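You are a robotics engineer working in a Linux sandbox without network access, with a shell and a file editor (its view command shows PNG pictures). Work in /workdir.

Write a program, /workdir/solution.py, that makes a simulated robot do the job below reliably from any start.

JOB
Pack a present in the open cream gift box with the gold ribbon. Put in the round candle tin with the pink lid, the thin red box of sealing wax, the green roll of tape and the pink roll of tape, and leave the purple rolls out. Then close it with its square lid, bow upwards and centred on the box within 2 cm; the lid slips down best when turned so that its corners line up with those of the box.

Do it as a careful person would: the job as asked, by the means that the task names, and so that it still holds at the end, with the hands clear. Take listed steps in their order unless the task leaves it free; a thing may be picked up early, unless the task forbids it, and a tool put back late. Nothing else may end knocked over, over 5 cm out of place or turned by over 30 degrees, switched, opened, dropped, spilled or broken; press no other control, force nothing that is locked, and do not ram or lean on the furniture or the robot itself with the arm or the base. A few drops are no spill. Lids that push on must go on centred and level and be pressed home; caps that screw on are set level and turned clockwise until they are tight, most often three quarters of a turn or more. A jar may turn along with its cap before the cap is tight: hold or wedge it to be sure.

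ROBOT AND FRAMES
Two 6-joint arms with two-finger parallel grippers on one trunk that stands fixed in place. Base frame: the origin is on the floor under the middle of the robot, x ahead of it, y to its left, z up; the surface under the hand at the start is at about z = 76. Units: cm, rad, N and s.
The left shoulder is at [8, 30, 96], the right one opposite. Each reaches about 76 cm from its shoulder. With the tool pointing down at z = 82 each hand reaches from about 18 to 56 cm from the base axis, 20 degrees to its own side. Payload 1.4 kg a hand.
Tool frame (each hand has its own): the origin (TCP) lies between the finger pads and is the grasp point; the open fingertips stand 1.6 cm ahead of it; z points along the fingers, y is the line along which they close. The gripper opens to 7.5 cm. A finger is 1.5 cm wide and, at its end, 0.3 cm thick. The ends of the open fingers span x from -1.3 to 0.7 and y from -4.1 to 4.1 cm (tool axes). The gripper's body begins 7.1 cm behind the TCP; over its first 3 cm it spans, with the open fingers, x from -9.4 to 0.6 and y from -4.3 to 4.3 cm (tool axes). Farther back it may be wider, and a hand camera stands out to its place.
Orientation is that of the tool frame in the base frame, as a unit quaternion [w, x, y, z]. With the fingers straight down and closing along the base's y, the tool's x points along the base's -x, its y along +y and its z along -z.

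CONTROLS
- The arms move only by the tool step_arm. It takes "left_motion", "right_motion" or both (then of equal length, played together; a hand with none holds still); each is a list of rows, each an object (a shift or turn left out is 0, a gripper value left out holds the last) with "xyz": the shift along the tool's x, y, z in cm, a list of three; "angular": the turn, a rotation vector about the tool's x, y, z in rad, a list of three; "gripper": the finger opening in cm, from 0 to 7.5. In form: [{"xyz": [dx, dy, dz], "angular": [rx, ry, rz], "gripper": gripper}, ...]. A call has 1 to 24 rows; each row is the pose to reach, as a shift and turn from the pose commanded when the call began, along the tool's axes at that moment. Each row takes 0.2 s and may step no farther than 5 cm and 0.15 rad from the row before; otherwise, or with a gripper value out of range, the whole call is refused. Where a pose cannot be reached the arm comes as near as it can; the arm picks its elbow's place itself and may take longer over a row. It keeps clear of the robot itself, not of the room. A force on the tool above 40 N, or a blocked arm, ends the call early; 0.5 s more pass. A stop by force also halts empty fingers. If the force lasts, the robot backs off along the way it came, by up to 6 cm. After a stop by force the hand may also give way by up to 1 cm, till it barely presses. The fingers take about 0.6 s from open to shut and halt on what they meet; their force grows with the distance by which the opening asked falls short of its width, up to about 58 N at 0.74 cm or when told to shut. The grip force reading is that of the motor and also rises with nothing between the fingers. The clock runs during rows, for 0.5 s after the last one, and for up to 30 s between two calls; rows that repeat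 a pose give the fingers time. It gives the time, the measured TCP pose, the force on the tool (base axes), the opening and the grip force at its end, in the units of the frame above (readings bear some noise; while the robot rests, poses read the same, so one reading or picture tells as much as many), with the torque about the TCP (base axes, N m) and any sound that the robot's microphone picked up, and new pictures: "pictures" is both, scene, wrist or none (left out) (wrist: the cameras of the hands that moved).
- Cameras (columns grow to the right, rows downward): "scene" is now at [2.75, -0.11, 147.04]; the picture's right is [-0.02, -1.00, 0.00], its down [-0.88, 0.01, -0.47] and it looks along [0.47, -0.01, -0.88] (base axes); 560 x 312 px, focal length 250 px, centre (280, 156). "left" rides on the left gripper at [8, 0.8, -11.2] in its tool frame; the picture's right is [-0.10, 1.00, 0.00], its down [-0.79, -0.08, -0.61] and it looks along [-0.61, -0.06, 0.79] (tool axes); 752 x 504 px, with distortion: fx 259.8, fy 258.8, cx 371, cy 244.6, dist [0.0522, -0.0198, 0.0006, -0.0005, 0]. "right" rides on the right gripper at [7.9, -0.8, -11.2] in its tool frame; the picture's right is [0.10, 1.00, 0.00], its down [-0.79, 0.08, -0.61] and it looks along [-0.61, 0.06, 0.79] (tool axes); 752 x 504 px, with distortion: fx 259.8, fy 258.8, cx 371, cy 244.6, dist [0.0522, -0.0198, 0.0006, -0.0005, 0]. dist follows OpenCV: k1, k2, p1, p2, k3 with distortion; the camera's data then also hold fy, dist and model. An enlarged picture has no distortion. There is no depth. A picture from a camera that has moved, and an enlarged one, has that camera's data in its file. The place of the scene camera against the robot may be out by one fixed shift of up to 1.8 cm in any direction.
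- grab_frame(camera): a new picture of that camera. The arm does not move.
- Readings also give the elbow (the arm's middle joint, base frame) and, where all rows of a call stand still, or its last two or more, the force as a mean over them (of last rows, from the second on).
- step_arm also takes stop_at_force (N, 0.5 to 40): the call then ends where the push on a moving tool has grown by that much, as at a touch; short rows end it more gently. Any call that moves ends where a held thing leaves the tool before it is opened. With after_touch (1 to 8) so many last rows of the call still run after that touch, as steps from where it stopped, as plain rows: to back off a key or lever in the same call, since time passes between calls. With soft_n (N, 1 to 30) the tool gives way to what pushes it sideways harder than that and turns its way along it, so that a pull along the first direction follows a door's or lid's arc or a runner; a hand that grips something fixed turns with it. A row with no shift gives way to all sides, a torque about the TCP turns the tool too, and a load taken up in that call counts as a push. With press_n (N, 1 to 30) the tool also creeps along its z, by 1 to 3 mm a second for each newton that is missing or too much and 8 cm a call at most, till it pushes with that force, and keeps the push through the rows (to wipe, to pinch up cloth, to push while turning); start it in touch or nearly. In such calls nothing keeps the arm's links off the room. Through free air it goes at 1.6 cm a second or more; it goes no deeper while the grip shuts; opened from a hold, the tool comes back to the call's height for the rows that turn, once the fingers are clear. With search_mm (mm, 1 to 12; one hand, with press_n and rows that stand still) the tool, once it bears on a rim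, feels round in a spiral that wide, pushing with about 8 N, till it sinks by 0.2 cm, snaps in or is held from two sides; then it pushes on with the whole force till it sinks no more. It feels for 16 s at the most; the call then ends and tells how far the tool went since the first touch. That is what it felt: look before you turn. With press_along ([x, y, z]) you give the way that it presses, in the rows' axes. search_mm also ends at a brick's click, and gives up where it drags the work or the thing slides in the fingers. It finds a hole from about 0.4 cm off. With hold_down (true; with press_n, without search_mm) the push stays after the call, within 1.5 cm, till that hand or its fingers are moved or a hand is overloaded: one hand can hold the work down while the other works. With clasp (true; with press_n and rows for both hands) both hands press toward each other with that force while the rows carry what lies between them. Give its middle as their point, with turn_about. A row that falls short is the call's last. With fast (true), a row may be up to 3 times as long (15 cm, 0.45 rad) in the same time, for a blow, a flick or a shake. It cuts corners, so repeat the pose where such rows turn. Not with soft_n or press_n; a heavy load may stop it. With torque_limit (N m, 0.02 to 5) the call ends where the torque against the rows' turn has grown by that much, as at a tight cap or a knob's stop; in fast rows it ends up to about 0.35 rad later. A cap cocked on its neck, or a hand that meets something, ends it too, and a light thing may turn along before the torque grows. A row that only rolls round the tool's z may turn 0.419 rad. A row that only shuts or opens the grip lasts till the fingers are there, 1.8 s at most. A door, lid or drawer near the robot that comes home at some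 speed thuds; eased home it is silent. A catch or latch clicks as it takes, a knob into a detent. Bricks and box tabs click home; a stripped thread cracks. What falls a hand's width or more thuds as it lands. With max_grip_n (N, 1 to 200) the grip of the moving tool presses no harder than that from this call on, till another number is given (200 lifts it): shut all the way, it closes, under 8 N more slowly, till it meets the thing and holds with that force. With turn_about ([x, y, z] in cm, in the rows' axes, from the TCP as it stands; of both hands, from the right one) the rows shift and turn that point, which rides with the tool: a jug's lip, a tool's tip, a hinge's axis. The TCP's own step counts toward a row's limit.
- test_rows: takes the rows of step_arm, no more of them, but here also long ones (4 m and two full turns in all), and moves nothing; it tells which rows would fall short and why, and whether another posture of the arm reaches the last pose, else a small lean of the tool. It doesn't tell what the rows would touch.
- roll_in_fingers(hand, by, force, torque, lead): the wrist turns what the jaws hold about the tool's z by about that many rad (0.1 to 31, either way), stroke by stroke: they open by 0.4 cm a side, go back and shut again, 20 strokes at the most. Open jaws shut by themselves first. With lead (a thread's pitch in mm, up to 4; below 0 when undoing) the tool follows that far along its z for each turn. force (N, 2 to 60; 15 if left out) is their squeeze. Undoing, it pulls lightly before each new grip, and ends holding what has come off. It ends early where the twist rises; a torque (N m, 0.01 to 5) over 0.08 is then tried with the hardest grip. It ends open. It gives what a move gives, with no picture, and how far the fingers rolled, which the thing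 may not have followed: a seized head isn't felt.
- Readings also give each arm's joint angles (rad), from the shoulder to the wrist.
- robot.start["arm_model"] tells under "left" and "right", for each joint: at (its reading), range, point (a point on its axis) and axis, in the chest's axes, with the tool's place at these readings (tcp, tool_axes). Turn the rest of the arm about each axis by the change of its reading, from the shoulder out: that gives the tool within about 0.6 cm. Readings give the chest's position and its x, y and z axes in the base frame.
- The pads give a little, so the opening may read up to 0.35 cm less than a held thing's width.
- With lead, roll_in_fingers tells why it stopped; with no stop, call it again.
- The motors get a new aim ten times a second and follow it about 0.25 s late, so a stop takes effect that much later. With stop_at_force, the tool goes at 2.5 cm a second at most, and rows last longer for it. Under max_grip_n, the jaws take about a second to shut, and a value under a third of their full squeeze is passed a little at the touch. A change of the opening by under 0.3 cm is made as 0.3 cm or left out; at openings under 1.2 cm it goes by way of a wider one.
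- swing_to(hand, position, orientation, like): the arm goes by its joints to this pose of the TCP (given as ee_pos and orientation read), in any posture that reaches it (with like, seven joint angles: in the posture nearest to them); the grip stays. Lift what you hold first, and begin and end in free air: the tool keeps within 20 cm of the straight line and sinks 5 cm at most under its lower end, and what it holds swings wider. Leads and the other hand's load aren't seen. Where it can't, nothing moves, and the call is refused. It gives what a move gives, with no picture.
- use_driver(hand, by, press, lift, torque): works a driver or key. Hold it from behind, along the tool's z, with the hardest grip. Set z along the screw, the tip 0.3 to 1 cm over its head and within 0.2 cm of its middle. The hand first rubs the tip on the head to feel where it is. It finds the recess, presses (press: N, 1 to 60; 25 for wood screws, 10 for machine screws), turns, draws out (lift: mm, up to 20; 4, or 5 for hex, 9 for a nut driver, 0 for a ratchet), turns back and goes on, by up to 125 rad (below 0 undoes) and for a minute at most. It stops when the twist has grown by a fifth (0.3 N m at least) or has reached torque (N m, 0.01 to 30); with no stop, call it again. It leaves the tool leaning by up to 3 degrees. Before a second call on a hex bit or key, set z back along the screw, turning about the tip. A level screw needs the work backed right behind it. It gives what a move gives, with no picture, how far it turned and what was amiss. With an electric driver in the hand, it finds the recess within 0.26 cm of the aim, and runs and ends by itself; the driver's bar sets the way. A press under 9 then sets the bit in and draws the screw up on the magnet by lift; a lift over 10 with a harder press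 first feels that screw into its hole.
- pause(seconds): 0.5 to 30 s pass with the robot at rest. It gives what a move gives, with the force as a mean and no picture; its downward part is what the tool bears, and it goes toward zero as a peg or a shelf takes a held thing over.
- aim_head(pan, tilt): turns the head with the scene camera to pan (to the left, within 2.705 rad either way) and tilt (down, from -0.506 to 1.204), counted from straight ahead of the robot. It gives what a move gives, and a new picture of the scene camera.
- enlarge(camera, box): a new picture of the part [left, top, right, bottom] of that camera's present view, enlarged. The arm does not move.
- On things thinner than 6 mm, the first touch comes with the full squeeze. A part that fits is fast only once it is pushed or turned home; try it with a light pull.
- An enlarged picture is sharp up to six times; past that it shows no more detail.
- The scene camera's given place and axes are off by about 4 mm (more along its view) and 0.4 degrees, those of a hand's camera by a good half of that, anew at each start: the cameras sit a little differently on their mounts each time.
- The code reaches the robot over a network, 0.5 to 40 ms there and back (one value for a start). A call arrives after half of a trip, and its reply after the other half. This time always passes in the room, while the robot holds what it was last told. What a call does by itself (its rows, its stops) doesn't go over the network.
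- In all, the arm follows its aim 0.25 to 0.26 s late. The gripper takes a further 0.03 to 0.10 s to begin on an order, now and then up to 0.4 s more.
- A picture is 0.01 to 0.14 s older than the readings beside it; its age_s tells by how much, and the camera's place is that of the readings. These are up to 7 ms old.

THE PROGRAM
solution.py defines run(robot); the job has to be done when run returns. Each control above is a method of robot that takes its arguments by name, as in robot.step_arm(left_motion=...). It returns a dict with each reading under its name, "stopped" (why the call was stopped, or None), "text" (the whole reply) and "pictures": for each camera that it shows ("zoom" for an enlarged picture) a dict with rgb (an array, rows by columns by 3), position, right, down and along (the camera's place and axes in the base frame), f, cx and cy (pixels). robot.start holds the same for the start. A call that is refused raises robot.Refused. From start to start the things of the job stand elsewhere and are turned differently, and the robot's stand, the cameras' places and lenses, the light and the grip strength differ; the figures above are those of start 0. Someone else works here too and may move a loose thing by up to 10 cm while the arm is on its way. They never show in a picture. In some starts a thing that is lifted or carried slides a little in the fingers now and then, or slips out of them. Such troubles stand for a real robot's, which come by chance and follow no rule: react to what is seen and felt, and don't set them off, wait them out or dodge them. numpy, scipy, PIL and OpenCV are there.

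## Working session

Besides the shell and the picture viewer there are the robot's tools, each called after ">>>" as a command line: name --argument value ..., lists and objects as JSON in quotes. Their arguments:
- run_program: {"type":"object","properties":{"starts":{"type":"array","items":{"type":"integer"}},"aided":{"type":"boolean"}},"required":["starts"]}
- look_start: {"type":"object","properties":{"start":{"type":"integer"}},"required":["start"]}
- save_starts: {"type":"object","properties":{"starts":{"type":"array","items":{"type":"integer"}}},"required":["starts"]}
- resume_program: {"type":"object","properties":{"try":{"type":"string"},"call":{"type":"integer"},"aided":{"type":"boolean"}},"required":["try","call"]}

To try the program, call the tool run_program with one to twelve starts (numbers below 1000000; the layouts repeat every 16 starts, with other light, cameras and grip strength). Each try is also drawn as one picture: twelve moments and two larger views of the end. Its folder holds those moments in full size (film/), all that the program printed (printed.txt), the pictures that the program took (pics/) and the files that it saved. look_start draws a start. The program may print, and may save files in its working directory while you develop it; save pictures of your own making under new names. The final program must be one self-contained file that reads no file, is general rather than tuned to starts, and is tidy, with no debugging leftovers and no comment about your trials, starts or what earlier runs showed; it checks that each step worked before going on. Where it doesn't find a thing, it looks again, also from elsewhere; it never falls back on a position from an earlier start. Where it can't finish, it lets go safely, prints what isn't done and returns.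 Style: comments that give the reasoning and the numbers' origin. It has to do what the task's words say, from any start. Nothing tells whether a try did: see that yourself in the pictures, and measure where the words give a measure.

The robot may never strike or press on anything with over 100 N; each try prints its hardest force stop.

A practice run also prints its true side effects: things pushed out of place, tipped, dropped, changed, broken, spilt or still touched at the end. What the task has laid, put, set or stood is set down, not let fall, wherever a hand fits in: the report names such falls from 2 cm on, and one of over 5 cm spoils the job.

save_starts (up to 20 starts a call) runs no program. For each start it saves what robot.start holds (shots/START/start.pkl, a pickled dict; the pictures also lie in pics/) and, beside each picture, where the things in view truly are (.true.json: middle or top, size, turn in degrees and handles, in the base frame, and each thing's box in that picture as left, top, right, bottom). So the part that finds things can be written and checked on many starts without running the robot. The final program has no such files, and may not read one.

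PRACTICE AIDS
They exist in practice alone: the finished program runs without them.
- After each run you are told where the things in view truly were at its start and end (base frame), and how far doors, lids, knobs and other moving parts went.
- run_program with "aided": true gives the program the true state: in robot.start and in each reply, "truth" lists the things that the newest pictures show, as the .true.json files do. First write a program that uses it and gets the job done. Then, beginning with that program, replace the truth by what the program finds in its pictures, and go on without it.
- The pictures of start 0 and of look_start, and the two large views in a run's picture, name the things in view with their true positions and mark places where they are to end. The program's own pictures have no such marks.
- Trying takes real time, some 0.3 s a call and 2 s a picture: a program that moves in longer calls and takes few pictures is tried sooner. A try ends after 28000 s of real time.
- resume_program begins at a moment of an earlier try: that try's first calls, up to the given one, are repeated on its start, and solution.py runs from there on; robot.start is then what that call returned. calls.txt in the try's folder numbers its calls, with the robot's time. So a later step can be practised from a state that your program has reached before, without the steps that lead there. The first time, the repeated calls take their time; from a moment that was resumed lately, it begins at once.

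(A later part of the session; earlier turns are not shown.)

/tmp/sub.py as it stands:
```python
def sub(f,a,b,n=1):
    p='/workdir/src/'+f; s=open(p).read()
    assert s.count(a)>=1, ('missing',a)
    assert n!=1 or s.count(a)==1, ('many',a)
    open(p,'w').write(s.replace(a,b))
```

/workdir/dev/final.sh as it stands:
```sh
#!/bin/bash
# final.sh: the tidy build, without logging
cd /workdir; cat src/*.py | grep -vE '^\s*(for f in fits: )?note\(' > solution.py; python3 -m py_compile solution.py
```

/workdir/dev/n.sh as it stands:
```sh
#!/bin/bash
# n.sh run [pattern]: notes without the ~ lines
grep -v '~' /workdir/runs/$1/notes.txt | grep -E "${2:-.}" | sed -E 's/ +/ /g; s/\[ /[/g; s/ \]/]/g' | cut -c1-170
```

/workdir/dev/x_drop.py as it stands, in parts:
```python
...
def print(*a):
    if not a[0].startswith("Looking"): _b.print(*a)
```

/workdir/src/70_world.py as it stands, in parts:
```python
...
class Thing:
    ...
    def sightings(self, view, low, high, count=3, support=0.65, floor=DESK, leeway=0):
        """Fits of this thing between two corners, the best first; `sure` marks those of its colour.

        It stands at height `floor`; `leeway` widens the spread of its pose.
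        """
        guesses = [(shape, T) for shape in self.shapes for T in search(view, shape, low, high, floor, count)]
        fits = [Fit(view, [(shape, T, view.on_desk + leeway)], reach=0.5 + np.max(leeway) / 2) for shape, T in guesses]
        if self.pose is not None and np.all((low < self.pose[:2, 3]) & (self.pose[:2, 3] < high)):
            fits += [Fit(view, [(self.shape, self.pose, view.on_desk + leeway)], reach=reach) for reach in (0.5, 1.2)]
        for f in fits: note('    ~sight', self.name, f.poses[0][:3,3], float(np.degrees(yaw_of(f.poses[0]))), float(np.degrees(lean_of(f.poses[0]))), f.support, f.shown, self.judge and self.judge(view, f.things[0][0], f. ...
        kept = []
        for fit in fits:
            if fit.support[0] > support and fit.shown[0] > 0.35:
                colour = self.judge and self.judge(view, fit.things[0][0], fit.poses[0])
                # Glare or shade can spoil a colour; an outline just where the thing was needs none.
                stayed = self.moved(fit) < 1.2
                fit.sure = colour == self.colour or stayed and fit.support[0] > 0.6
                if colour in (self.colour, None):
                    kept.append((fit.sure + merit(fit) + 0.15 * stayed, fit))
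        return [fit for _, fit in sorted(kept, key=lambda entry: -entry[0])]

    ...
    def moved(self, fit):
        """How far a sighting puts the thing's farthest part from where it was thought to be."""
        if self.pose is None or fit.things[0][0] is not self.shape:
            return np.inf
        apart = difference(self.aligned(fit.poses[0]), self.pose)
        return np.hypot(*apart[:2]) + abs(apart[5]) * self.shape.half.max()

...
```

```bash
cd /workdir
for d in runs/034_*; do echo "== $d"; dev/n.sh $(basename $d) 'XDROP|SETBACK|NOT SEEN|BLOCKED' | grep -v 'SETBACK dropped' | cut -c1-90 | uniq -f1 | head -12; done
```

```text
== runs/034_start0
[48] XDROP candle tin 0.5 [55.43 20.03 83.97]
[102] XDROP sealing wax 0.98 [38.84 18.19 89.15]
[125] SETBACK the sealing wax slid down in the fingers
[177] XDROP green tape 0.58 [35.56 3.19 85.86]
[225] XDROP pink tape 0.85 [36.15 -5.68 89.13]
[287] XDROP lid 0.63 [47.63 -5. 92.53]
[318] SETBACK the lid isn't to be seen
== runs/034_start1
[47] XDROP candle tin 0.77 [61.15 13.35 87.16]
[113] XDROP sealing wax 0.17 [42.69 1.78 91.04]
[175] XDROP green tape 0.44 [35.88 -7.73 84.05]
[217] SETBACK the pink tape isn't where it was
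[233] XDROP pink tape 0.75 [38.6 -13.02 87.78]
[299] XDROP lid 0.92 [54.01 -38.99 90.2]
== runs/034_start10
[46] XDROP candle tin 0.79 [58.67 13.49 87.34]
[108] XDROP sealing wax 0.64 [47.29 11.19 85.83]
[160] XDROP green tape 0.75 [34.29 4.41 87.53]
[202] SETBACK the pink tape isn't where it was
[221] XDROP pink tape 0.1 [40.59 -4.14 91.27]
[290] XDROP lid 0.4 [43.53 -23.84 91.25]
== runs/034_start11
[46] XDROP candle tin 0.84 [57.98 18.72 87.26]
[100] XDROP sealing wax 0.46 [42.3 12.48 92.14]
[154] XDROP green tape 0.51 [47.28 17.86 84.18]
[205] XDROP pink tape 0.33 [39.49 -2.77 91.33]
[265] XDROP lid 0.53 [37.52 -19.93 84.6]
== runs/034_start15
[44] SETBACK stopped in row 4 (left hand): the held thing left the tool; the commanded pos
[66] XDROP candle tin 0.6 [51.57 9.24 92.16]
[103] XDROP sealing wax 0.91 [36.14 29.34 89.3]
[156] XDROP green tape 0.57 [33.76 14.61 84.41]
[200] SETBACK stopped in row 4 (left hand): the held thing left the tool; the commanded po
[230] XDROP pink tape 1.09 [34.48 -10.98 91.4]
[284] XDROP lid 1.05 [42.14 -27.33 91.04]
== runs/034_start2
[46] XDROP candle tin 0.43 [50.49 18.78 83.75]
[65] SETBACK the candle tin slipped out of the fingers
[113] XDROP sealing wax 1.02 [27.99 26.61 91.31]
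[168] XDROP green tape 0.69 [29.12 11.92 85.8]
[219] XDROP pink tape 0.7 [43.47 -2.19 91.82]
[281] XDROP lid 0.68 [32.89 -21.49 85.81]
[301] SETBACK the lid slipped out of the fingers
== runs/034_start6
[44] XDROP candle tin 1.06 [60.16 18.96 91.03]
[96] XDROP sealing wax 1.06 [46.17 28.39 90.99]
[160] XDROP green tape 0.87 [37.21 13.38 89.1]
[211] XDROP pink tape 0.53 [49.65 0.68 92.45]
[224] SETBACK the pink tape isn't where it was
[305] XDROP lid 1. [47.42 -20.92 89.86]
== runs/034_start7
[46] XDROP candle tin 0.86 [49.83 12.47 89.21]
[99] XDROP sealing wax 0.24 [31.61 5.25 91.02]
[147] SETBACK the green tape isn't where it was
[165] XDROP green tape 0.78 [45.94 2.28 87.56]
[213] XDROP pink tape 0.84 [27.31 -15.7 89.35]
[277] XDROP lid 0.18 [37.21 -30.23 91.59]
```

```bash
cd /workdir && grep -B6 pause runs/031_start3004/calls.txt | awk '{printf "%s:%s:%s ", $1,$2,$4} END{print ""}'; python3 - <<'E'
import cv2,numpy as np,glob,re,json
d='runs/031_start3004/'
calls=[l.split() for l in open(d+'calls.txt') if l[0].isdigit()]
p=[int(c[0]) for c in calls if c[3]=='pause'][1]
n=sum(1 for c in calls if int(c[0])<p and c[3] in('grab_frame','enlarge','aim_head'))
fs=sorted(f for f in glob.glob(d+'pics/*.png') if not f.split('/')[-1].startswith('000'))
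print(p,n,fs[n-2:n+1])
ims=[cv2.resize(cv2.imread(f),(520,349)) for f in fs[n-2:n]]
z=sorted(glob.glob('runs/034_start0/pics/*_zoom.png'))[-1]
ims.append(cv2.resize(cv2.imread(z),(520,349)))
cv2.imwrite('/tmp/a.png',np.hstack(ims))
E
```

```text
1:1.6:pause --:: 50:70.6:step_arm 51:73.6:step_arm 52:73.7:grab_frame 53:74.7:step_arm 54:75.4:step_arm 55:75.4:grab_frame 56:77.0:pause 
56 29 ['runs/031_start3004/pics/062_left.png', 'runs/031_start3004/pics/065_left.png', 'runs/031_start3004/pics/069_scene.png']
```

View /tmp/a.png

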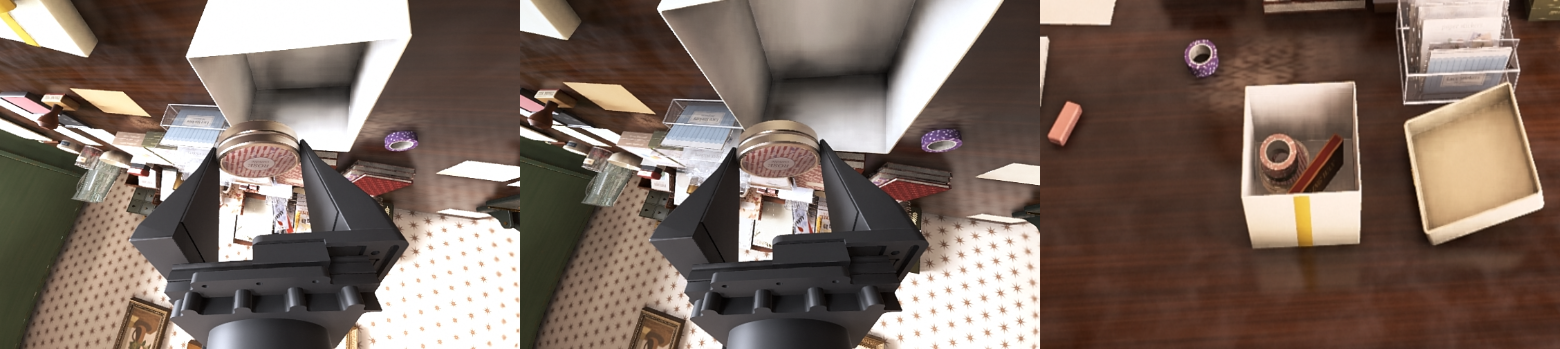

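```bash
cd /workdir && grep -h 'spot gift box' runs/02[0-5]*/notes.txt runs/034*/notes.txt | python3 -c "
import sys,re,numpy as np
a=[]
for l in sys.stdin:
    m=re.findall(r'\[([0-9. ]+)\]',l)
    try: a.append((float(m[-1]),float(m[-2])))
    except: pass
a=np.array(a); print(len(a)); print(np.histogram(a[:,0],[0,.35,.38,.41,.45,.5,.6,.8,1.01])[0]); print(a[np.argsort(a[:,0])[:14]].T)
"; grep -l "gift box isn't where" runs/02[0-5]*/notes.txt runs/034*/notes.txt | while read f; do echo $f; grep -B4 "gift box isn't where" $f | grep -E 'sight|SETB' | cut -c1-120 | head -5; done
```

```text
950
[  0   1   4   6  23 135 314 467]
[[0.35 0.38 0.39 0.4  0.4  0.42 0.42 0.42 0.42 0.43 0.44 0.45 0.45 0.46]
 [0.97 0.84 0.88 0.96 0.99 0.77 0.93 0.86 0.94 1.   0.97 0.96 0.86 0.99]]
runs/021_start102/notes.txt
[85]     ~sight gift box [69.01  1.08 76.06] 56.9 0.01 [0.17] [0.9] None
[85]     ~sight gift box [66.32  1.1  76.05] 32.47 0. [0.17] [0.85] None
[85]     ~sight gift box [64.66 -3.19 76.06] 50.4 0.02 [0.12] [0.97] None
[85]     ~sight gift box [65.12 -3.08 76.08] 47.76 0.02 [0.17] [0.97] None
[85] SETBACK the gift box isn't where it was
runs/022_start115/notes.txt
[36]     ~sight gift box [ 50.47 -11.69  75.95] 2.01 0.01 [0.11] [1.] None
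[36]     ~sight gift box [55.94 -3.47 75.96] 65.68 0. [0.23] [1.] None
[36]     ~sight gift box [54.79 -7.5  75.97] 65.17 0.08 [0.12] [1.] None
[36]     ~sight gift box [54.97 -7.84 76.02] 68.55 0.08 [0.13] [1.] None
[36] SETBACK the gift box isn't where it was
```

```bash
cd /workdir && python3 - <<'E'
import sys; sys.path.insert(0,'/tmp')
from sub import sub
sub('70_world.py','''            if fit.support[0] > support and fit.shown[0] > 0.35:
                colour = self.judge and self.judge(view, fit.things[0][0], fit.poses[0])
                # Glare or shade can spoil a colour; an outline just where the thing was needs none.
                stayed = self.moved(fit) < 1.2
                fit.sure''','''            # A near view may hold little of an outline, and glare or shade can spoil a colour.
            # So less is asked of an outline that lies just where the thing was.
            stayed = self.moved(fit) < 1.2
            if fit.support[0] > support and fit.shown[0] > (0.2 if stayed and fit.support[0] > 0.8 else 0.35):
                colour = self.judge and self.judge(view, fit.things[0][0], fit.poses[0])
                fit.sure''')
E
dev/final.sh && awk 'length>120' solution.py | wc -l; grep -c 'note(' solution.py; grep -nE 'open\(|pickle|truth\[|_xinit' solution.py; wc -l solution.py; cp solution.py keep/solution_035_tidy.py; cp -r src keep/src_035; cat dev/inbox.py
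```

```text
0
0
1725 solution.py
"""inbox.py RUN start:x,y ... : montage of the last two looks straight into the box"""
import sys, glob, json, numpy as np, cv2
run=sys.argv[1]; tiles=[]; S=200
for a in sys.argv[2:]:
    s,xy=a.split(':'); b=np.array([*map(float,xy.split(',')),80.0])
    d=f'/workdir/runs/{run}_start{s}'; looks=[]
    for f in sorted(glob.glob(d+'/pics/*_left.json')+glob.glob(d+'/pics/*_right.json')):
        c=json.load(open(f)); p=np.array(c['position']); v=b-(0,0,4)-p
        x,y,z=(v@np.array(c[k]) for k in ('right','down','along'))
        if abs(p[2]-105)<4.5 and np.hypot(*(p-b)[:2])<9 and abs(np.arctan2(y,z)+0.4)<0.17 and abs(x/z)<0.4: looks.append((f,c))
    for f,c in looks[-2:]:
        v=b-np.array(c['position']); x,y,z=(v@np.array(c[k]) for k in ('right','down','along'))
        u,w=c['cx']+c['f']*x/z, c['cy']+c['f']*y/z
        k=1.15; t=cv2.warpAffine(cv2.imread(f[:-4]+'png'),np.array([[k,0,S/2-k*u],[0,k,S/2-k*w]]),(S,S))
        cv2.putText(t,s+' '+f.split('/')[-1][:-5],(4,14),0,0.45,(255,60,0),1); tiles.append(t)
while len(tiles)%6: tiles.append(np.zeros_like(tiles[0]))
cv2.imwrite('/tmp/a.png',np.vstack([np.hstack(tiles[i:i+6]) for i in range(0,len(tiles),6)]))
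```

>>> run_program --starts '[4012,4013,4014,4015,4016,4017,4018,4019,4020,4021,4022,4023]' --aided false

```text
start 4012: the program ran to its end; ended at 325 s after 221 calls; force stops 0; side effects: none; picture: runs/035_start4012/film.png
truly, at the start (base frame, cm): rose candle tin middle [50.0, 23.0, 76.8], turned -90.0 degrees; gift box middle [43.5, 2.2, 80.8], turned -178.0 degrees; sealing wax box middle [32.8, 28.9, 78.3], turned -132.0 degrees; washi tape roll middle [31.6, 5.6, 76.7], turned -40.0 degrees; washi tape roll middle [32.7, -1.6, 76.7], turned 103.0 degrees; box lid middle [33.6, -28.7, 78.6], turned -110.0 degrees; rose tin lid middle [50.0, 23.0, 77.4], turned -90.0 degrees; polishing block middle [45.0, 45.0, 78.6], turned -90.0 degrees; eraser middle [53.5, 37.5, 76.6], turned -20.0 degrees; kraft card middle [55.0, -37.0, 76.0], turned -93.0 degrees; sticker pack middle [54.6, -15.5, 81.7], turned -90.0 degrees; card drawer middle [43.0, 33.3, 65.9], slid to 0.0 (shut 0.0, open 30.0); sticker pack middle [57.4, -15.0, 81.9], turned -90.0 degrees; tape drawer middle [43.0, -21.0, 65.9], slid to 0.0 (shut 0.0, open 30.0); sticker pack middle [58.8, -14.5, 82.1], turned -90.0 degrees; wooden rubber stamp middle [54.0, -50.0, 79.9], turned -90.0 degrees
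truly, at the end (base frame, cm): gift box middle [45.1, -5.1, 80.8], turned -178.0 degrees; washi tape roll middle [48.1, -5.7, 79.0], turned 12.0 degrees; washi tape roll middle [48.1, -5.4, 80.5], turned 143.0 degrees; box lid middle [45.1, -5.1, 85.7], turned -178.0 degrees; polishing block middle [45.0, 45.0, 78.6], turned -90.0 degrees; polish tin lid middle [45.0, 54.5, 78.3], turned -90.0 degrees; beeswax polish tin middle [45.0, 54.5, 77.3], turned -90.0 degrees; wooden rubber stamp middle [54.0, -50.0, 79.9], turned -90.0 degrees; eraser middle [53.5, 37.5, 76.6], turned -20.0 degrees; kraft card middle [55.0, -37.0, 76.0], turned -93.0 degrees; tester pad middle [58.8, 47.0, 76.3], turned -86.0 degrees; card drawer middle [43.0, 33.3, 65.9], slid to 0.0 (shut 0.0, open 30.0); duster middle [48.5, 67.5, 80.6], turned 0.0 degrees; ink pad middle [59.0, -63.0, 76.8], turned -90.0 degrees; sticker pack middle [54.6, -15.5, 81.7], turned -90.0 degrees; sticker pack middle [57.4, -15.0, 81.9], turned -90.0 degrees
truly, parts that move: card drawer slides from 0 (shut) to 300 (open) mm: 0 at the start, 0 to 0 on the way, 0 at the end; tape drawer slides from 0 (shut) to 300 (open) mm: 0 at the start, 0 to 0 on the way, 0 at the end; bow notebook cover turns from 0 (shut) to 180 (open) degrees: -0 at the start, -0 to -0 on the way, -0 at the end
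Looking again: the right hand's camera didn't find the box where it was
Done: the four presents are in the box and its lid is on.

start 4013: the program ran to its end; ended at 311 s after 205 calls; force stops 0; side effects: none; picture: runs/035_start4013/film.png
truly, at the start (base frame, cm): rose candle tin middle [50.0, 13.0, 76.8], turned -90.0 degrees; gift box middle [49.4, -1.6, 80.8], turned 62.0 degrees; sealing wax box middle [41.0, 21.6, 78.3], turned -80.0 degrees; washi tape roll middle [34.9, -2.1, 76.7], turned 44.0 degrees; washi tape roll middle [25.9, -16.7, 76.7], turned 159.0 degrees; box lid middle [36.4, -40.0, 78.6], turned -43.0 degrees; polishing block middle [45.0, 35.0, 78.6], turned -90.0 degrees; sticker pack middle [54.6, -25.5, 81.7], turned -90.0 degrees; polish tin lid middle [45.0, 44.5, 78.3], turned -90.0 degrees; eraser middle [53.5, 27.5, 76.6], turned -20.0 degrees; sticker pack middle [57.4, -25.0, 81.9], turned -90.0 degrees; beeswax polish tin middle [45.0, 44.5, 77.3], turned -90.0 degrees; sticker pack middle [58.8, -24.5, 82.1], turned -90.0 degrees; sticker pack middle [60.2, -23.7, 81.7], turned -90.0 degrees; rose tin lid middle [50.0, 13.0, 77.4], turned -90.0 degrees; tape drawer middle [43.0, -31.0, 65.9], slid to 0.0 (shut 0.0, open 30.0)
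truly, at the end (base frame, cm): gift box middle [49.7, -1.4, 80.8], turned 62.0 degrees; sealing wax box middle [50.5, 0.6, 78.7], turned -103.0 degrees; washi tape roll middle [49.8, -4.2, 79.0], turned -26.0 degrees; washi tape roll middle [49.8, -4.6, 80.5], turned 141.0 degrees; box lid middle [49.6, -1.5, 85.7], turned 62.0 degrees; polish tin lid middle [45.0, 44.5, 78.3], turned -90.0 degrees; polishing block middle [45.0, 35.0, 78.6], turned -90.0 degrees; beeswax polish tin middle [45.0, 44.5, 77.3], turned -90.0 degrees; duster middle [48.5, 57.5, 80.6], turned 0.0 degrees; kraft card middle [55.0, -47.0, 76.0], turned -93.0 degrees; sticker pack middle [54.6, -25.5, 81.7], turned -90.0 degrees; sticker pack middle [57.4, -25.0, 81.9], turned -90.0 degrees; wooden rubber stamp middle [54.0, -60.0, 79.9], turned -90.0 degrees; eraser middle [53.5, 27.5, 76.6], turned -20.0 degrees; tester pad middle [58.8, 37.0, 76.3], turned -86.0 degrees; sticker pack middle [58.8, -24.5, 82.1], turned -90.0 degrees
truly, parts that move: tape drawer slides from 0 (shut) to 300 (open) mm: 0 at the start, 0 to 0 on the way, 0 at the end; card drawer slides from 0 (shut) to 300 (open) mm: 0 at the start, 0 to 0 on the way, 0 at the end; bow notebook cover turns from 0 (shut) to 180 (open) degrees: -0 at the start, -0 to -0 on the way, -0 at the end
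Done: the four presents are in the box and its lid is on.

start 4014: the program ran to its end; ended at 272 s after 193 calls; force stops 0; side effects: none; picture: runs/035_start4014/film.png
truly, at the start (base frame, cm): rose candle tin middle [60.0, 18.0, 76.8], turned -90.0 degrees; gift box middle [54.5, 1.6, 80.8], turned 157.0 degrees; sealing wax box middle [40.0, 23.2, 78.3], turned -66.0 degrees; washi tape roll middle [51.9, 14.4, 76.7], turned 10.0 degrees; washi tape roll middle [36.8, -5.1, 76.7], turned 71.0 degrees; box lid middle [50.1, -25.6, 78.6], turned -108.0 degrees; rose tin lid middle [60.0, 18.0, 77.4], turned -90.0 degrees; card drawer middle [53.0, 28.3, 65.9], slid to 0.0 (shut 0.0, open 30.0); tape drawer middle [53.0, -26.0, 65.9], slid to 0.0 (shut 0.0, open 30.0); eraser middle [63.5, 32.5, 76.6], turned -20.0 degrees; polish tin lid middle [55.0, 49.5, 78.3], turned -90.0 degrees; beeswax polish tin middle [55.0, 49.5, 77.3], turned -90.0 degrees; sticker pack middle [64.6, -20.5, 81.7], turned -90.0 degrees; sticker pack middle [67.4, -20.0, 81.9], turned -90.0 degrees; kraft card middle [65.0, -42.0, 76.0], turned -93.0 degrees; sticker pack middle [68.8, -19.5, 82.1], turned -90.0 degrees
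truly, at the end (base frame, cm): gift box middle [55.4, 1.6, 80.8], turned 158.0 degrees; sealing wax box middle [56.1, 3.8, 78.7], turned -99.0 degrees; washi tape roll middle [56.6, -1.5, 79.0], turned 3.0 degrees; washi tape roll middle [56.4, -1.1, 80.5], turned 29.0 degrees; box lid middle [55.4, 1.5, 85.7], turned -112.0 degrees; polishing block middle [55.0, 40.0, 78.6], turned -90.0 degrees; polish tin lid middle [55.0, 49.5, 78.3], turned -90.0 degrees; beeswax polish tin middle [55.0, 49.5, 77.3], turned -90.0 degrees; duster middle [58.5, 62.5, 80.6], turned 0.0 degrees; eraser middle [63.5, 32.5, 76.6], turned -20.0 degrees; wooden rubber stamp middle [64.0, -55.0, 79.9], turned -90.0 degrees; kraft card middle [65.0, -42.0, 76.0], turned -93.0 degrees; card drawer middle [53.0, 28.3, 65.9], slid to 0.0 (shut 0.0, open 30.0); tester pad middle [68.8, 42.0, 76.3], turned -86.0 degrees; tape drawer middle [53.0, -26.0, 65.9], slid to 0.0 (shut 0.0, open 30.0); sticker pack middle [64.6, -20.5, 81.7], turned -90.0 degrees
truly, parts that move: card drawer slides from 0 (shut) to 300 (open) mm: 0 at the start, 0 to 0 on the way, 0 at the end; tape drawer slides from 0 (shut) to 300 (open) mm: 0 at the start, 0 to 0 on the way, 0 at the end; bow notebook cover turns from 0 (shut) to 180 (open) degrees: -0 at the start, -0 to -0 on the way, -0 at the end
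Done: the four presents are in the box and its lid is on.

start 4015: the program ran to its end; ended at 286 s after 201 calls; force stops 0; side effects: none; picture: runs/035_start4015/film.png
truly, at the start (base frame, cm): rose candle tin middle [55.0, 23.0, 76.8], turned -90.0 degrees; gift box middle [49.2, 6.5, 80.8], turned -114.0 degrees; sealing wax box middle [35.1, 30.6, 78.3], turned 48.0 degrees; washi tape roll middle [32.5, 15.5, 76.7], turned -165.0 degrees; washi tape roll middle [33.4, -10.2, 76.7], turned -15.0 degrees; box lid middle [40.6, -26.0, 78.6], turned 61.0 degrees; rose tin lid middle [55.0, 23.0, 77.4], turned -90.0 degrees; polishing block middle [50.0, 45.0, 78.6], turned -90.0 degrees; eraser middle [58.5, 37.5, 76.6], turned -20.0 degrees; card drawer middle [48.0, 33.3, 65.9], slid to 0.0 (shut 0.0, open 30.0); kraft card middle [60.0, -37.0, 76.0], turned -93.0 degrees; sticker pack middle [59.6, -15.5, 81.7], turned -90.0 degrees; tape drawer middle [48.0, -21.0, 65.9], slid to 0.0 (shut 0.0, open 30.0); sticker pack middle [62.4, -15.0, 81.9], turned -90.0 degrees; polish tin lid middle [50.0, 54.5, 78.3], turned -90.0 degrees; beeswax polish tin middle [50.0, 54.5, 77.3], turned -90.0 degrees
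truly, at the end (base frame, cm): gift box middle [49.8, 6.7, 80.8], turned -114.0 degrees; sealing wax box middle [50.3, 8.6, 78.7], turned 91.0 degrees; washi tape roll middle [49.7, 3.4, 79.0], turned 145.0 degrees; washi tape roll middle [49.8, 3.6, 80.5], turned -62.0 degrees; box lid middle [49.8, 6.6, 85.7], turned 66.0 degrees; polishing block middle [50.0, 45.0, 78.6], turned -90.0 degrees; polish tin lid middle [50.0, 54.5, 78.3], turned -90.0 degrees; beeswax polish tin middle [50.0, 54.5, 77.3], turned -90.0 degrees; wooden rubber stamp middle [59.0, -50.0, 79.9], turned -90.0 degrees; eraser middle [58.5, 37.5, 76.6], turned -20.0 degrees; kraft card middle [60.0, -37.0, 76.0], turned -93.0 degrees; duster middle [53.5, 67.5, 80.6], turned 0.0 degrees; card drawer middle [48.0, 33.3, 65.9], slid to 0.0 (shut 0.0, open 30.0); tester pad middle [63.8, 47.0, 76.3], turned -86.0 degrees; ink pad middle [64.0, -63.0, 76.8], turned -90.0 degrees; sticker pack middle [59.6, -15.5, 81.7], turned -90.0 degrees
truly, parts that move: card drawer slides from 0 (shut) to 300 (open) mm: 0 at the start, 0 to 0 on the way, 0 at the end; tape drawer slides from 0 (shut) to 300 (open) mm: 0 at the start, 0 to 0 on the way, 0 at the end; bow notebook cover turns from 0 (shut) to 180 (open) degrees: -0 at the start, -0 to -0 on the way, -0 at the end
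Done: the four presents are in the box and its lid is on.

start 4016: the program ran to its end; ended at 394 s after 278 calls; force stops 0; side effects: none; picture: runs/035_start4016/film.png
truly, at the start (base frame, cm): gift box middle [48.4, 0.8, 80.8], turned -90.0 degrees; sealing wax box middle [38.1, 16.7, 78.3], turned 61.0 degrees; washi tape roll middle [34.9, 1.8, 76.7], turned 8.0 degrees; washi tape roll middle [35.5, -7.0, 76.7], turned -22.0 degrees; box lid middle [42.1, -20.1, 78.6], turned -159.0 degrees; polishing block middle [50.0, 40.0, 78.6], turned -90.0 degrees; eraser middle [58.5, 32.5, 76.6], turned -20.0 degrees; rose tin lid middle [55.0, 18.0, 77.4], turned -90.0 degrees; sticker pack middle [59.6, -20.5, 81.7], turned -90.0 degrees; polish tin lid middle [50.0, 49.5, 78.3], turned -90.0 degrees; card drawer middle [48.0, 28.3, 65.9], slid to 0.0 (shut 0.0, open 30.0); tape drawer middle [48.0, -26.0, 65.9], slid to 0.0 (shut 0.0, open 30.0); beeswax polish tin middle [50.0, 49.5, 77.3], turned -90.0 degrees; sticker pack middle [62.4, -20.0, 81.9], turned -90.0 degrees; kraft card middle [60.0, -42.0, 76.0], turned -93.0 degrees; sticker pack middle [63.8, -19.5, 82.1], turned -90.0 degrees
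truly, at the end (base frame, cm): rose candle tin middle [51.3, 3.9, 77.2], turned -31.0 degrees; gift box middle [48.7, 1.6, 80.8], turned -90.0 degrees; sealing wax box middle [47.7, 0.4, 78.7], turned 50.0 degrees; washi tape roll middle [50.1, 4.1, 79.0], turned 38.0 degrees; washi tape roll middle [50.1, 4.5, 80.5], turned 23.0 degrees; box lid middle [48.7, 1.5, 85.7], turned -180.0 degrees; polishing block middle [50.0, 40.0, 78.6], turned -90.0 degrees; polish tin lid middle [50.0, 49.5, 78.3], turned -90.0 degrees; beeswax polish tin middle [50.0, 49.5, 77.3], turned -90.0 degrees; duster middle [53.5, 62.5, 80.6], turned 0.0 degrees; kraft card middle [60.0, -42.0, 76.0], turned -93.0 degrees; eraser middle [58.5, 32.5, 76.6], turned -20.0 degrees; wooden rubber stamp middle [59.0, -55.0, 79.9], turned -90.0 degrees; tester pad middle [63.8, 42.0, 76.3], turned -86.0 degrees; sticker pack middle [59.6, -20.5, 81.7], turned -90.0 degrees; card drawer middle [48.0, 28.3, 65.9], slid to 0.0 (shut 0.0, open 30.0)
truly, parts that move: card drawer slides from 0 (shut) to 300 (open) mm: 0 at the start, 0 to 0 on the way, 0 at the end; tape drawer slides from 0 (shut) to 300 (open) mm: 0 at the start, 0 to 0 on the way, 0 at the end; bow notebook cover turns from 0 (shut) to 180 (open) degrees: -0 at the start, -0 to -0 on the way, -0 at the end
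Looking again: stopped in row 4 (left hand): the held thing left the tool
Looking again: stopped in row 4 (left hand): the held thing left the tool
Looking again: stopped in row 4 (left hand): the held thing left the tool
Looking again: stopped in row 4 (left hand): the held thing left the tool
Done: the four presents are in the box and its lid is on.

start 4017: the program ran to its end; ended at 314 s after 219 calls; force stops 0; side effects: none; picture: runs/035_start4017/film.png
truly, at the start (base frame, cm): rose candle tin middle [60.0, 13.0, 76.8], turned -90.0 degrees; gift box middle [58.4, -4.6, 80.8], turned 59.0 degrees; sealing wax box middle [41.6, 1.6, 78.3], turned 151.0 degrees; washi tape roll middle [35.0, -8.2, 76.7], turned 160.0 degrees; washi tape roll middle [38.4, -18.8, 76.7], turned 74.0 degrees; box lid middle [52.5, -39.3, 78.6], turned -92.0 degrees; polishing block middle [55.0, 35.0, 78.6], turned -90.0 degrees; polish tin lid middle [55.0, 44.5, 78.3], turned -90.0 degrees; beeswax polish tin middle [55.0, 44.5, 77.3], turned -90.0 degrees; tape drawer middle [53.0, -31.0, 65.9], slid to 0.0 (shut 0.0, open 30.0); sticker pack middle [64.6, -25.5, 81.7], turned -90.0 degrees; eraser middle [63.5, 27.5, 76.6], turned -20.0 degrees; card drawer middle [53.0, 23.3, 65.9], slid to 0.0 (shut 0.0, open 30.0); rose tin lid middle [60.0, 13.0, 77.4], turned -90.0 degrees; sticker pack middle [67.4, -25.0, 81.9], turned -90.0 degrees; sticker pack middle [68.8, -24.5, 82.1], turned -90.0 degrees
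truly, at the end (base frame, cm): rose candle tin middle [59.8, -7.8, 77.2], turned -101.0 degrees; gift box middle [58.7, -4.3, 80.8], turned 59.0 degrees; washi tape roll middle [59.6, -7.0, 80.5], turned 102.0 degrees; box lid middle [58.7, -4.4, 85.7], turned -121.0 degrees; polish tin lid middle [55.0, 44.5, 78.3], turned -90.0 degrees; beeswax polish tin middle [55.0, 44.5, 77.3], turned -90.0 degrees; polishing block middle [55.0, 35.0, 78.6], turned -90.0 degrees; duster middle [58.5, 57.5, 80.6], turned 0.0 degrees; sticker pack middle [64.6, -25.5, 81.7], turned -90.0 degrees; kraft card middle [65.0, -47.0, 76.0], turned -93.0 degrees; tape drawer middle [53.0, -31.0, 65.9], slid to 0.0 (shut 0.0, open 30.0); sticker pack middle [67.4, -25.0, 81.9], turned -90.0 degrees; eraser middle [63.5, 27.5, 76.6], turned -20.0 degrees; wooden rubber stamp middle [64.0, -60.0, 79.9], turned -90.0 degrees; sticker pack middle [68.8, -24.5, 82.1], turned -90.0 degrees; tester pad middle [68.8, 37.0, 76.3], turned -86.0 degrees
truly, parts that move: tape drawer slides from 0 (shut) to 300 (open) mm: 0 at the start, 0 to 0 on the way, 0 at the end; card drawer slides from 0 (shut) to 300 (open) mm: 0 at the start, 0 to 0 on the way, 0 at the end; bow notebook cover turns from 0 (shut) to 180 (open) degrees: -0 at the start, -0 to -0 on the way, -0 at the end
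Looking again: the lid isn't where it was
Done: the four presents are in the box and its lid is on.

start 4018: the program ran to its end; ended at 308 s after 204 calls; force stops 0; side effects: none; picture: runs/035_start4018/film.png
truly, at the start (base frame, cm): rose candle tin middle [50.0, 18.0, 76.8], turned -90.0 degrees; gift box middle [49.2, 0.3, 80.8], turned -152.0 degrees; sealing wax box middle [27.0, 26.1, 78.3], turned -154.0 degrees; washi tape roll middle [28.4, 11.6, 76.7], turned 37.0 degrees; washi tape roll middle [27.0, -2.1, 76.7], turned 34.0 degrees; box lid middle [32.8, -21.7, 78.6], turned 82.0 degrees; polishing block middle [45.0, 40.0, 78.6], turned -90.0 degrees; eraser middle [53.5, 32.5, 76.6], turned -20.0 degrees; sticker pack middle [54.6, -20.5, 81.7], turned -90.0 degrees; rose tin lid middle [50.0, 18.0, 77.4], turned -90.0 degrees; sticker pack middle [57.4, -20.0, 81.9], turned -90.0 degrees; polish tin lid middle [45.0, 49.5, 78.3], turned -90.0 degrees; sticker pack middle [58.8, -19.5, 82.1], turned -90.0 degrees; card drawer middle [43.0, 28.3, 65.9], slid to 0.0 (shut 0.0, open 30.0); kraft card middle [55.0, -42.0, 76.0], turned -93.0 degrees; tape drawer middle [43.0, -26.0, 65.9], slid to 0.0 (shut 0.0, open 30.0)
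truly, at the end (base frame, cm): gift box middle [49.6, 0.1, 80.8], turned -151.0 degrees; box lid middle [49.5, 0.2, 85.7], turned 119.0 degrees; polishing block middle [45.0, 40.0, 78.6], turned -90.0 degrees; polish tin lid middle [45.0, 49.5, 78.3], turned -90.0 degrees; beeswax polish tin middle [45.0, 49.5, 77.3], turned -90.0 degrees; kraft card middle [55.0, -42.0, 76.0], turned -93.0 degrees; wooden rubber stamp middle [54.0, -55.0, 79.9], turned -90.0 degrees; eraser middle [53.5, 32.5, 76.6], turned -20.0 degrees; duster middle [48.5, 62.5, 80.6], turned 0.0 degrees; tester pad middle [58.8, 42.0, 76.3], turned -86.0 degrees; sticker pack middle [54.6, -20.5, 81.7], turned -90.0 degrees; sticker pack middle [57.4, -20.0, 81.9], turned -90.0 degrees; sticker pack middle [58.8, -19.5, 82.1], turned -90.0 degrees; card drawer middle [43.0, 28.3, 65.9], slid to 0.0 (shut 0.0, open 30.0); sticker pack middle [63.2, -21.8, 82.5], turned -90.0 degrees; sticker pack middle [61.6, -20.2, 81.7], turned -90.0 degrees
truly, parts that move: card drawer slides from 0 (shut) to 300 (open) mm: 0 at the start, 0 to 0 on the way, 0 at the end; tape drawer slides from 0 (shut) to 300 (open) mm: 0 at the start, 0 to 0 on the way, 0 at the end; bow notebook cover turns from 0 (shut) to 180 (open) degrees: -0 at the start, -0 to -0 on the way, -0 at the end
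Done: the four presents are in the box and its lid is on.

start 4019: the program ran to its end; ended at 302 s after 203 calls; force stops 0; side effects: none; picture: runs/035_start4019/film.png
truly, at the start (base frame, cm): rose candle tin middle [55.0, 13.0, 76.8], turned -90.0 degrees; gift box middle [53.2, -6.9, 80.8], turned -114.0 degrees; sealing wax box middle [43.0, 14.5, 78.3], turned 163.0 degrees; washi tape roll middle [31.2, 11.6, 76.7], turned -26.0 degrees; washi tape roll middle [39.9, -5.1, 76.7], turned 112.0 degrees; box lid middle [45.0, -42.1, 78.6], turned 80.0 degrees; polishing block middle [50.0, 35.0, 78.6], turned -90.0 degrees; polish tin lid middle [50.0, 44.5, 78.3], turned -90.0 degrees; beeswax polish tin middle [50.0, 44.5, 77.3], turned -90.0 degrees; sticker pack middle [59.6, -25.5, 81.7], turned -90.0 degrees; eraser middle [58.5, 27.5, 76.6], turned -20.0 degrees; tape drawer middle [48.0, -31.0, 65.9], slid to 0.0 (shut 0.0, open 30.0); sticker pack middle [62.4, -25.0, 81.9], turned -90.0 degrees; card drawer middle [48.0, 23.3, 65.9], slid to 0.0 (shut 0.0, open 30.0); sticker pack middle [63.8, -24.5, 82.1], turned -90.0 degrees; rose tin lid middle [55.0, 13.0, 77.4], turned -90.0 degrees
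truly, at the end (base frame, cm): rose candle tin middle [54.6, -9.6, 77.2], turned -164.0 degrees; gift box middle [53.5, -6.7, 80.8], turned -115.0 degrees; box lid middle [53.4, -6.8, 85.7], turned 155.0 degrees; polish tin lid middle [50.0, 44.5, 78.3], turned -90.0 degrees; beeswax polish tin middle [50.0, 44.5, 77.3], turned -90.0 degrees; polishing block middle [50.0, 35.0, 78.6], turned -90.0 degrees; duster middle [53.5, 57.5, 80.6], turned 0.0 degrees; kraft card middle [60.0, -47.0, 76.0], turned -93.0 degrees; sticker pack middle [59.6, -25.5, 81.7], turned -90.0 degrees; eraser middle [58.5, 27.5, 76.6], turned -20.0 degrees; wooden rubber stamp middle [59.0, -60.0, 79.9], turned -90.0 degrees; sticker pack middle [62.4, -25.0, 81.9], turned -90.0 degrees; tester pad middle [63.8, 37.0, 76.3], turned -86.0 degrees; tape drawer middle [48.0, -31.0, 65.9], slid to 0.0 (shut 0.0, open 30.0); sticker pack middle [63.8, -24.5, 82.1], turned -90.0 degrees; sticker pack middle [65.2, -23.7, 81.7], turned -90.0 degrees
truly, parts that move: tape drawer slides from 0 (shut) to 300 (open) mm: 0 at the start, 0 to 0 on the way, 0 at the end; card drawer slides from 0 (shut) to 300 (open) mm: 0 at the start, 0 to 0 on the way, 0 at the end; bow notebook cover turns from 0 (shut) to 180 (open) degrees: -0 at the start, -0 to -0 on the way, -0 at the end
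Done: the four presents are in the box and its lid is on.

start 4020: the program ran to its end; ended at 295 s after 193 calls; force stops 0; side effects: none; picture: runs/035_start4020/film.png
truly, at the start (base frame, cm): rose candle tin middle [55.0, 13.0, 76.8], turned -90.0 degrees; gift box middle [48.9, 1.1, 80.8], turned 97.0 degrees; sealing wax box middle [29.8, 19.1, 78.3], turned -17.0 degrees; washi tape roll middle [34.8, -4.8, 76.7], turned -89.0 degrees; washi tape roll middle [43.7, -12.2, 76.7], turned -11.0 degrees; box lid middle [42.5, -38.1, 78.6], turned 96.0 degrees; polishing block middle [50.0, 35.0, 78.6], turned -90.0 degrees; polish tin lid middle [50.0, 44.5, 78.3], turned -90.0 degrees; beeswax polish tin middle [50.0, 44.5, 77.3], turned -90.0 degrees; sticker pack middle [59.6, -25.5, 81.7], turned -90.0 degrees; eraser middle [58.5, 27.5, 76.6], turned -20.0 degrees; sticker pack middle [62.4, -25.0, 81.9], turned -90.0 degrees; tape drawer middle [48.0, -31.0, 65.9], slid to 0.0 (shut 0.0, open 30.0); card drawer middle [48.0, 23.3, 65.9], slid to 0.0 (shut 0.0, open 30.0); rose tin lid middle [55.0, 13.0, 77.4], turned -90.0 degrees; sticker pack middle [63.8, -24.5, 82.1], turned -90.0 degrees
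truly, at the end (base frame, cm): gift box middle [49.2, 1.8, 80.8], turned 97.0 degrees; sealing wax box middle [49.1, -0.6, 78.7], turned -96.0 degrees; washi tape roll middle [49.8, 4.6, 79.0], turned -34.0 degrees; washi tape roll middle [49.8, 4.8, 80.5], turned 25.0 degrees; box lid middle [49.1, 1.7, 85.7], turned -173.0 degrees; polish tin lid middle [50.0, 44.5, 78.3], turned -90.0 degrees; polishing block middle [50.0, 35.0, 78.6], turned -90.0 degrees; beeswax polish tin middle [50.0, 44.5, 77.3], turned -90.0 degrees; duster middle [53.5, 57.5, 80.6], turned 0.0 degrees; kraft card middle [60.0, -47.0, 76.0], turned -93.0 degrees; sticker pack middle [59.6, -25.5, 81.7], turned -90.0 degrees; eraser middle [58.5, 27.5, 76.6], turned -20.0 degrees; wooden rubber stamp middle [59.0, -60.0, 79.9], turned -90.0 degrees; tester pad middle [63.8, 37.0, 76.3], turned -86.0 degrees; sticker pack middle [62.4, -25.0, 81.9], turned -90.0 degrees; tape drawer middle [48.0, -31.0, 65.9], slid to 0.0 (shut 0.0, open 30.0)
truly, parts that move: tape drawer slides from 0 (shut) to 300 (open) mm: 0 at the start, 0 to 0 on the way, 0 at the end; card drawer slides from 0 (shut) to 300 (open) mm: 0 at the start, 0 to 0 on the way, 0 at the end; bow notebook cover turns from 0 (shut) to 180 (open) degrees: -0 at the start, -0 to -0 on the way, -0 at the end
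Done: the four presents are in the box and its lid is on.

start 4021: the program ran to its end; ended at 284 s after 208 calls; force stops 0; side effects: none; picture: runs/035_start4021/film.png
truly, at the start (base frame, cm): rose candle tin middle [60.0, 18.0, 76.8], turned -90.0 degrees; gift box middle [55.3, -7.7, 80.8], turned -92.0 degrees; sealing wax box middle [49.5, 20.1, 78.3], turned 140.0 degrees; washi tape roll middle [44.3, 4.4, 76.7], turned -21.0 degrees; washi tape roll middle [37.1, 5.0, 76.7], turned 161.0 degrees; box lid middle [40.4, -30.9, 78.6], turned -124.0 degrees; polishing block middle [55.0, 40.0, 78.6], turned -90.0 degrees; rose tin lid middle [60.0, 18.0, 77.4], turned -90.0 degrees; card drawer middle [53.0, 28.3, 65.9], slid to 0.0 (shut 0.0, open 30.0); polish tin lid middle [55.0, 49.5, 78.3], turned -90.0 degrees; tape drawer middle [53.0, -26.0, 65.9], slid to 0.0 (shut 0.0, open 30.0); eraser middle [63.5, 32.5, 76.6], turned -20.0 degrees; beeswax polish tin middle [55.0, 49.5, 77.3], turned -90.0 degrees; sticker pack middle [64.6, -20.5, 81.7], turned -90.0 degrees; sticker pack middle [67.4, -20.0, 81.9], turned -90.0 degrees; kraft card middle [65.0, -42.0, 76.0], turned -93.0 degrees
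truly, at the end (base frame, cm): rose candle tin middle [57.9, -9.5, 77.2], turned -46.0 degrees; gift box middle [55.7, -7.1, 80.8], turned -90.0 degrees; box lid middle [55.6, -7.1, 85.7], turned 180.0 degrees; polishing block middle [55.0, 40.0, 78.6], turned -90.0 degrees; polish tin lid middle [55.0, 49.5, 78.3], turned -90.0 degrees; beeswax polish tin middle [55.0, 49.5, 77.3], turned -90.0 degrees; duster middle [58.5, 62.5, 80.6], turned 0.0 degrees; eraser middle [63.5, 32.5, 76.6], turned -20.0 degrees; wooden rubber stamp middle [64.0, -55.0, 79.9], turned -90.0 degrees; kraft card middle [65.0, -42.0, 76.0], turned -93.0 degrees; card drawer middle [53.0, 28.3, 65.9], slid to 0.0 (shut 0.0, open 30.0); tester pad middle [68.8, 42.0, 76.3], turned -86.0 degrees; tape drawer middle [53.0, -26.0, 65.9], slid to 0.0 (shut 0.0, open 30.0); sticker pack middle [64.6, -20.5, 81.7], turned -90.0 degrees; sticker pack middle [67.4, -20.0, 81.9], turned -90.0 degrees; sticker pack middle [68.8, -19.5, 82.1], turned -90.0 degrees
truly, parts that move: card drawer slides from 0 (shut) to 300 (open) mm: 0 at the start, 0 to 0 on the way, 0 at the end; tape drawer slides from 0 (shut) to 300 (open) mm: 0 at the start, 0 to 0 on the way, 0 at the end; bow notebook cover turns from 0 (shut) to 180 (open) degrees: -0 at the start, -0 to -0 on the way, -0 at the end
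Done: the four presents are in the box and its lid is on.

start 4022: the program ran to its end; ended at 297 s after 208 calls; force stops 0; side effects: none; picture: runs/035_start4022/film.png
truly, at the start (base frame, cm): rose candle tin middle [60.0, 18.0, 76.8], turned -90.0 degrees; gift box middle [59.9, 0.0, 80.8], turned 138.0 degrees; sealing wax box middle [46.3, 27.6, 78.3], turned -101.0 degrees; washi tape roll middle [37.2, 12.9, 76.7], turned -71.0 degrees; washi tape roll middle [39.3, -2.1, 76.7], turned -13.0 degrees; box lid middle [46.9, -21.5, 78.6], turned -74.0 degrees; rose tin lid middle [60.0, 18.0, 77.4], turned -90.0 degrees; card drawer middle [53.0, 28.3, 65.9], slid to 0.0 (shut 0.0, open 30.0); tape drawer middle [53.0, -26.0, 65.9], slid to 0.0 (shut 0.0, open 30.0); polish tin lid middle [55.0, 49.5, 78.3], turned -90.0 degrees; eraser middle [63.5, 32.5, 76.6], turned -20.0 degrees; beeswax polish tin middle [55.0, 49.5, 77.3], turned -90.0 degrees; sticker pack middle [64.6, -20.5, 81.7], turned -90.0 degrees; sticker pack middle [67.4, -20.0, 81.9], turned -90.0 degrees; kraft card middle [65.0, -42.0, 76.0], turned -93.0 degrees; sticker pack middle [68.8, -19.5, 82.1], turned -90.0 degrees
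truly, at the end (base frame, cm): gift box middle [60.3, 0.4, 80.8], turned 138.0 degrees; box lid middle [60.3, 0.4, 85.7], turned -41.0 degrees; polishing block middle [55.0, 40.0, 78.6], turned -90.0 degrees; polish tin lid middle [55.0, 49.5, 78.3], turned -90.0 degrees; beeswax polish tin middle [55.0, 49.5, 77.3], turned -90.0 degrees; duster middle [58.5, 62.5, 80.6], turned 0.0 degrees; eraser middle [63.5, 32.5, 76.6], turned -20.0 degrees; wooden rubber stamp middle [64.0, -55.0, 79.9], turned -90.0 degrees; kraft card middle [65.0, -42.0, 76.0], turned -93.0 degrees; card drawer middle [53.0, 28.3, 65.9], slid to 0.0 (shut 0.0, open 30.0); tester pad middle [68.8, 42.0, 76.3], turned -86.0 degrees; tape drawer middle [53.0, -26.0, 65.9], slid to 0.0 (shut 0.0, open 30.0); sticker pack middle [64.6, -20.5, 81.7], turned -90.0 degrees; sticker pack middle [67.4, -20.0, 81.9], turned -90.0 degrees; sticker pack middle [68.8, -19.5, 82.1], turned -90.0 degrees; ink pad middle [69.0, -68.0, 76.8], turned -90.0 degrees
truly, parts that move: card drawer slides from 0 (shut) to 300 (open) mm: 0 at the start, 0 to 0 on the way, 0 at the end; tape drawer slides from 0 (shut) to 300 (open) mm: 0 at the start, 0 to 0 on the way, 0 at the end; bow notebook cover turns from 0 (shut) to 180 (open) degrees: -0 at the start, -0 to -0 on the way, -0 at the end
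Done: the four presents are in the box and its lid is on.

start 4023: the program ran to its end; ended at 297 s after 209 calls; force stops 0; side effects: none; picture: runs/035_start4023/film.png
truly, at the start (base frame, cm): rose candle tin middle [50.0, 13.0, 76.8], turned -90.0 degrees; gift box middle [42.5, -10.0, 80.8], turned -29.0 degrees; sealing wax box middle [29.0, 8.9, 78.3], turned -34.0 degrees; washi tape roll middle [38.2, 7.0, 76.7], turned -78.0 degrees; washi tape roll middle [27.1, -14.2, 76.7], turned -3.0 degrees; box lid middle [35.8, -30.4, 78.6], turned 90.0 degrees; polishing block middle [45.0, 35.0, 78.6], turned -90.0 degrees; sticker pack middle [54.6, -25.5, 81.7], turned -90.0 degrees; eraser middle [53.5, 27.5, 76.6], turned -20.0 degrees; polish tin lid middle [45.0, 44.5, 78.3], turned -90.0 degrees; beeswax polish tin middle [45.0, 44.5, 77.3], turned -90.0 degrees; sticker pack middle [57.4, -25.0, 81.9], turned -90.0 degrees; sticker pack middle [58.8, -24.5, 82.1], turned -90.0 degrees; rose tin lid middle [50.0, 13.0, 77.4], turned -90.0 degrees; sticker pack middle [60.2, -23.7, 81.7], turned -90.0 degrees; tape drawer middle [43.0, -31.0, 65.9], slid to 0.0 (shut 0.0, open 30.0)
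truly, at the end (base frame, cm): gift box middle [43.3, -9.5, 80.8], turned -29.0 degrees; sealing wax box middle [41.6, -8.6, 78.7], turned -2.0 degrees; washi tape roll middle [46.8, -10.2, 79.0], turned -45.0 degrees; box lid middle [43.3, -9.6, 85.7], turned 61.0 degrees; polish tin lid middle [45.0, 44.5, 78.3], turned -90.0 degrees; beeswax polish tin middle [45.0, 44.5, 77.3], turned -90.0 degrees; polishing block middle [45.0, 35.0, 78.6], turned -90.0 degrees; duster middle [48.5, 57.5, 80.6], turned 0.0 degrees; kraft card middle [55.0, -47.0, 76.0], turned -93.0 degrees; sticker pack middle [54.6, -25.5, 81.7], turned -90.0 degrees; eraser middle [53.5, 27.5, 76.6], turned -20.0 degrees; sticker pack middle [57.4, -25.0, 81.9], turned -90.0 degrees; tester pad middle [58.8, 37.0, 76.3], turned -86.0 degrees; wooden rubber stamp middle [54.0, -60.0, 79.9], turned -90.0 degrees; sticker pack middle [58.8, -24.5, 82.1], turned -90.0 degrees; tape drawer middle [43.0, -31.0, 65.9], slid to 0.0 (shut 0.0, open 30.0)
truly, parts that move: tape drawer slides from 0 (shut) to 300 (open) mm: 0 at the start, 0 to 0 on the way, 0 at the end; card drawer slides from 0 (shut) to 300 (open) mm: 0 at the start, 0 to 0 on the way, 0 at the end; bow notebook cover turns from 0 (shut) to 180 (open) degrees: -0 at the start, -0 to -0 on the way, -0 at the end
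Done: the four presents are in the box and its lid is on.
```

```bash
cd /workdir
python3 dev/inbox.py 035 4012:45.1,-5.1 4013:49.5,-1.5 4014:55,1.6 4015:49.5,6.6 4016:48.5,1.2 4017:58.5,-4.5 4018:49.4,0.2 4019:53.4,-6.8 4020:49,1.5 4021:55.5,-7.4 4022:60,0.2 4023:43,-9.7; grep -B5 pause runs/035_start4016/calls.txt | awk '{printf "%s:%s:%s ", $1,$2,substr($4,1,5)} END{print ""}'
```

```text
1:1.6:pause --:: 41:59.5:step_ 42:60.2:step_ 43:61.0:step_ 44:63.3:step_ 45:65.2:step_ 46:66.8:pause --:: 65:88.5:step_ 66:89.3:step_ 67:90.0:step_ 68:92.4:step_ 69:94.2:step_ 70:95.7:pause --:: 119:170.4:step_ 120:171.2:step_ 121:174.5:step_ 122:174.6:grab_ 123:176.1:step_ 124:177.6:pause --:: 140:198.6:step_ 141:199.8:step_ 142:203.1:step_ 143:203.2:grab_ 144:205.3:step_ 145:206.9:pause 
```

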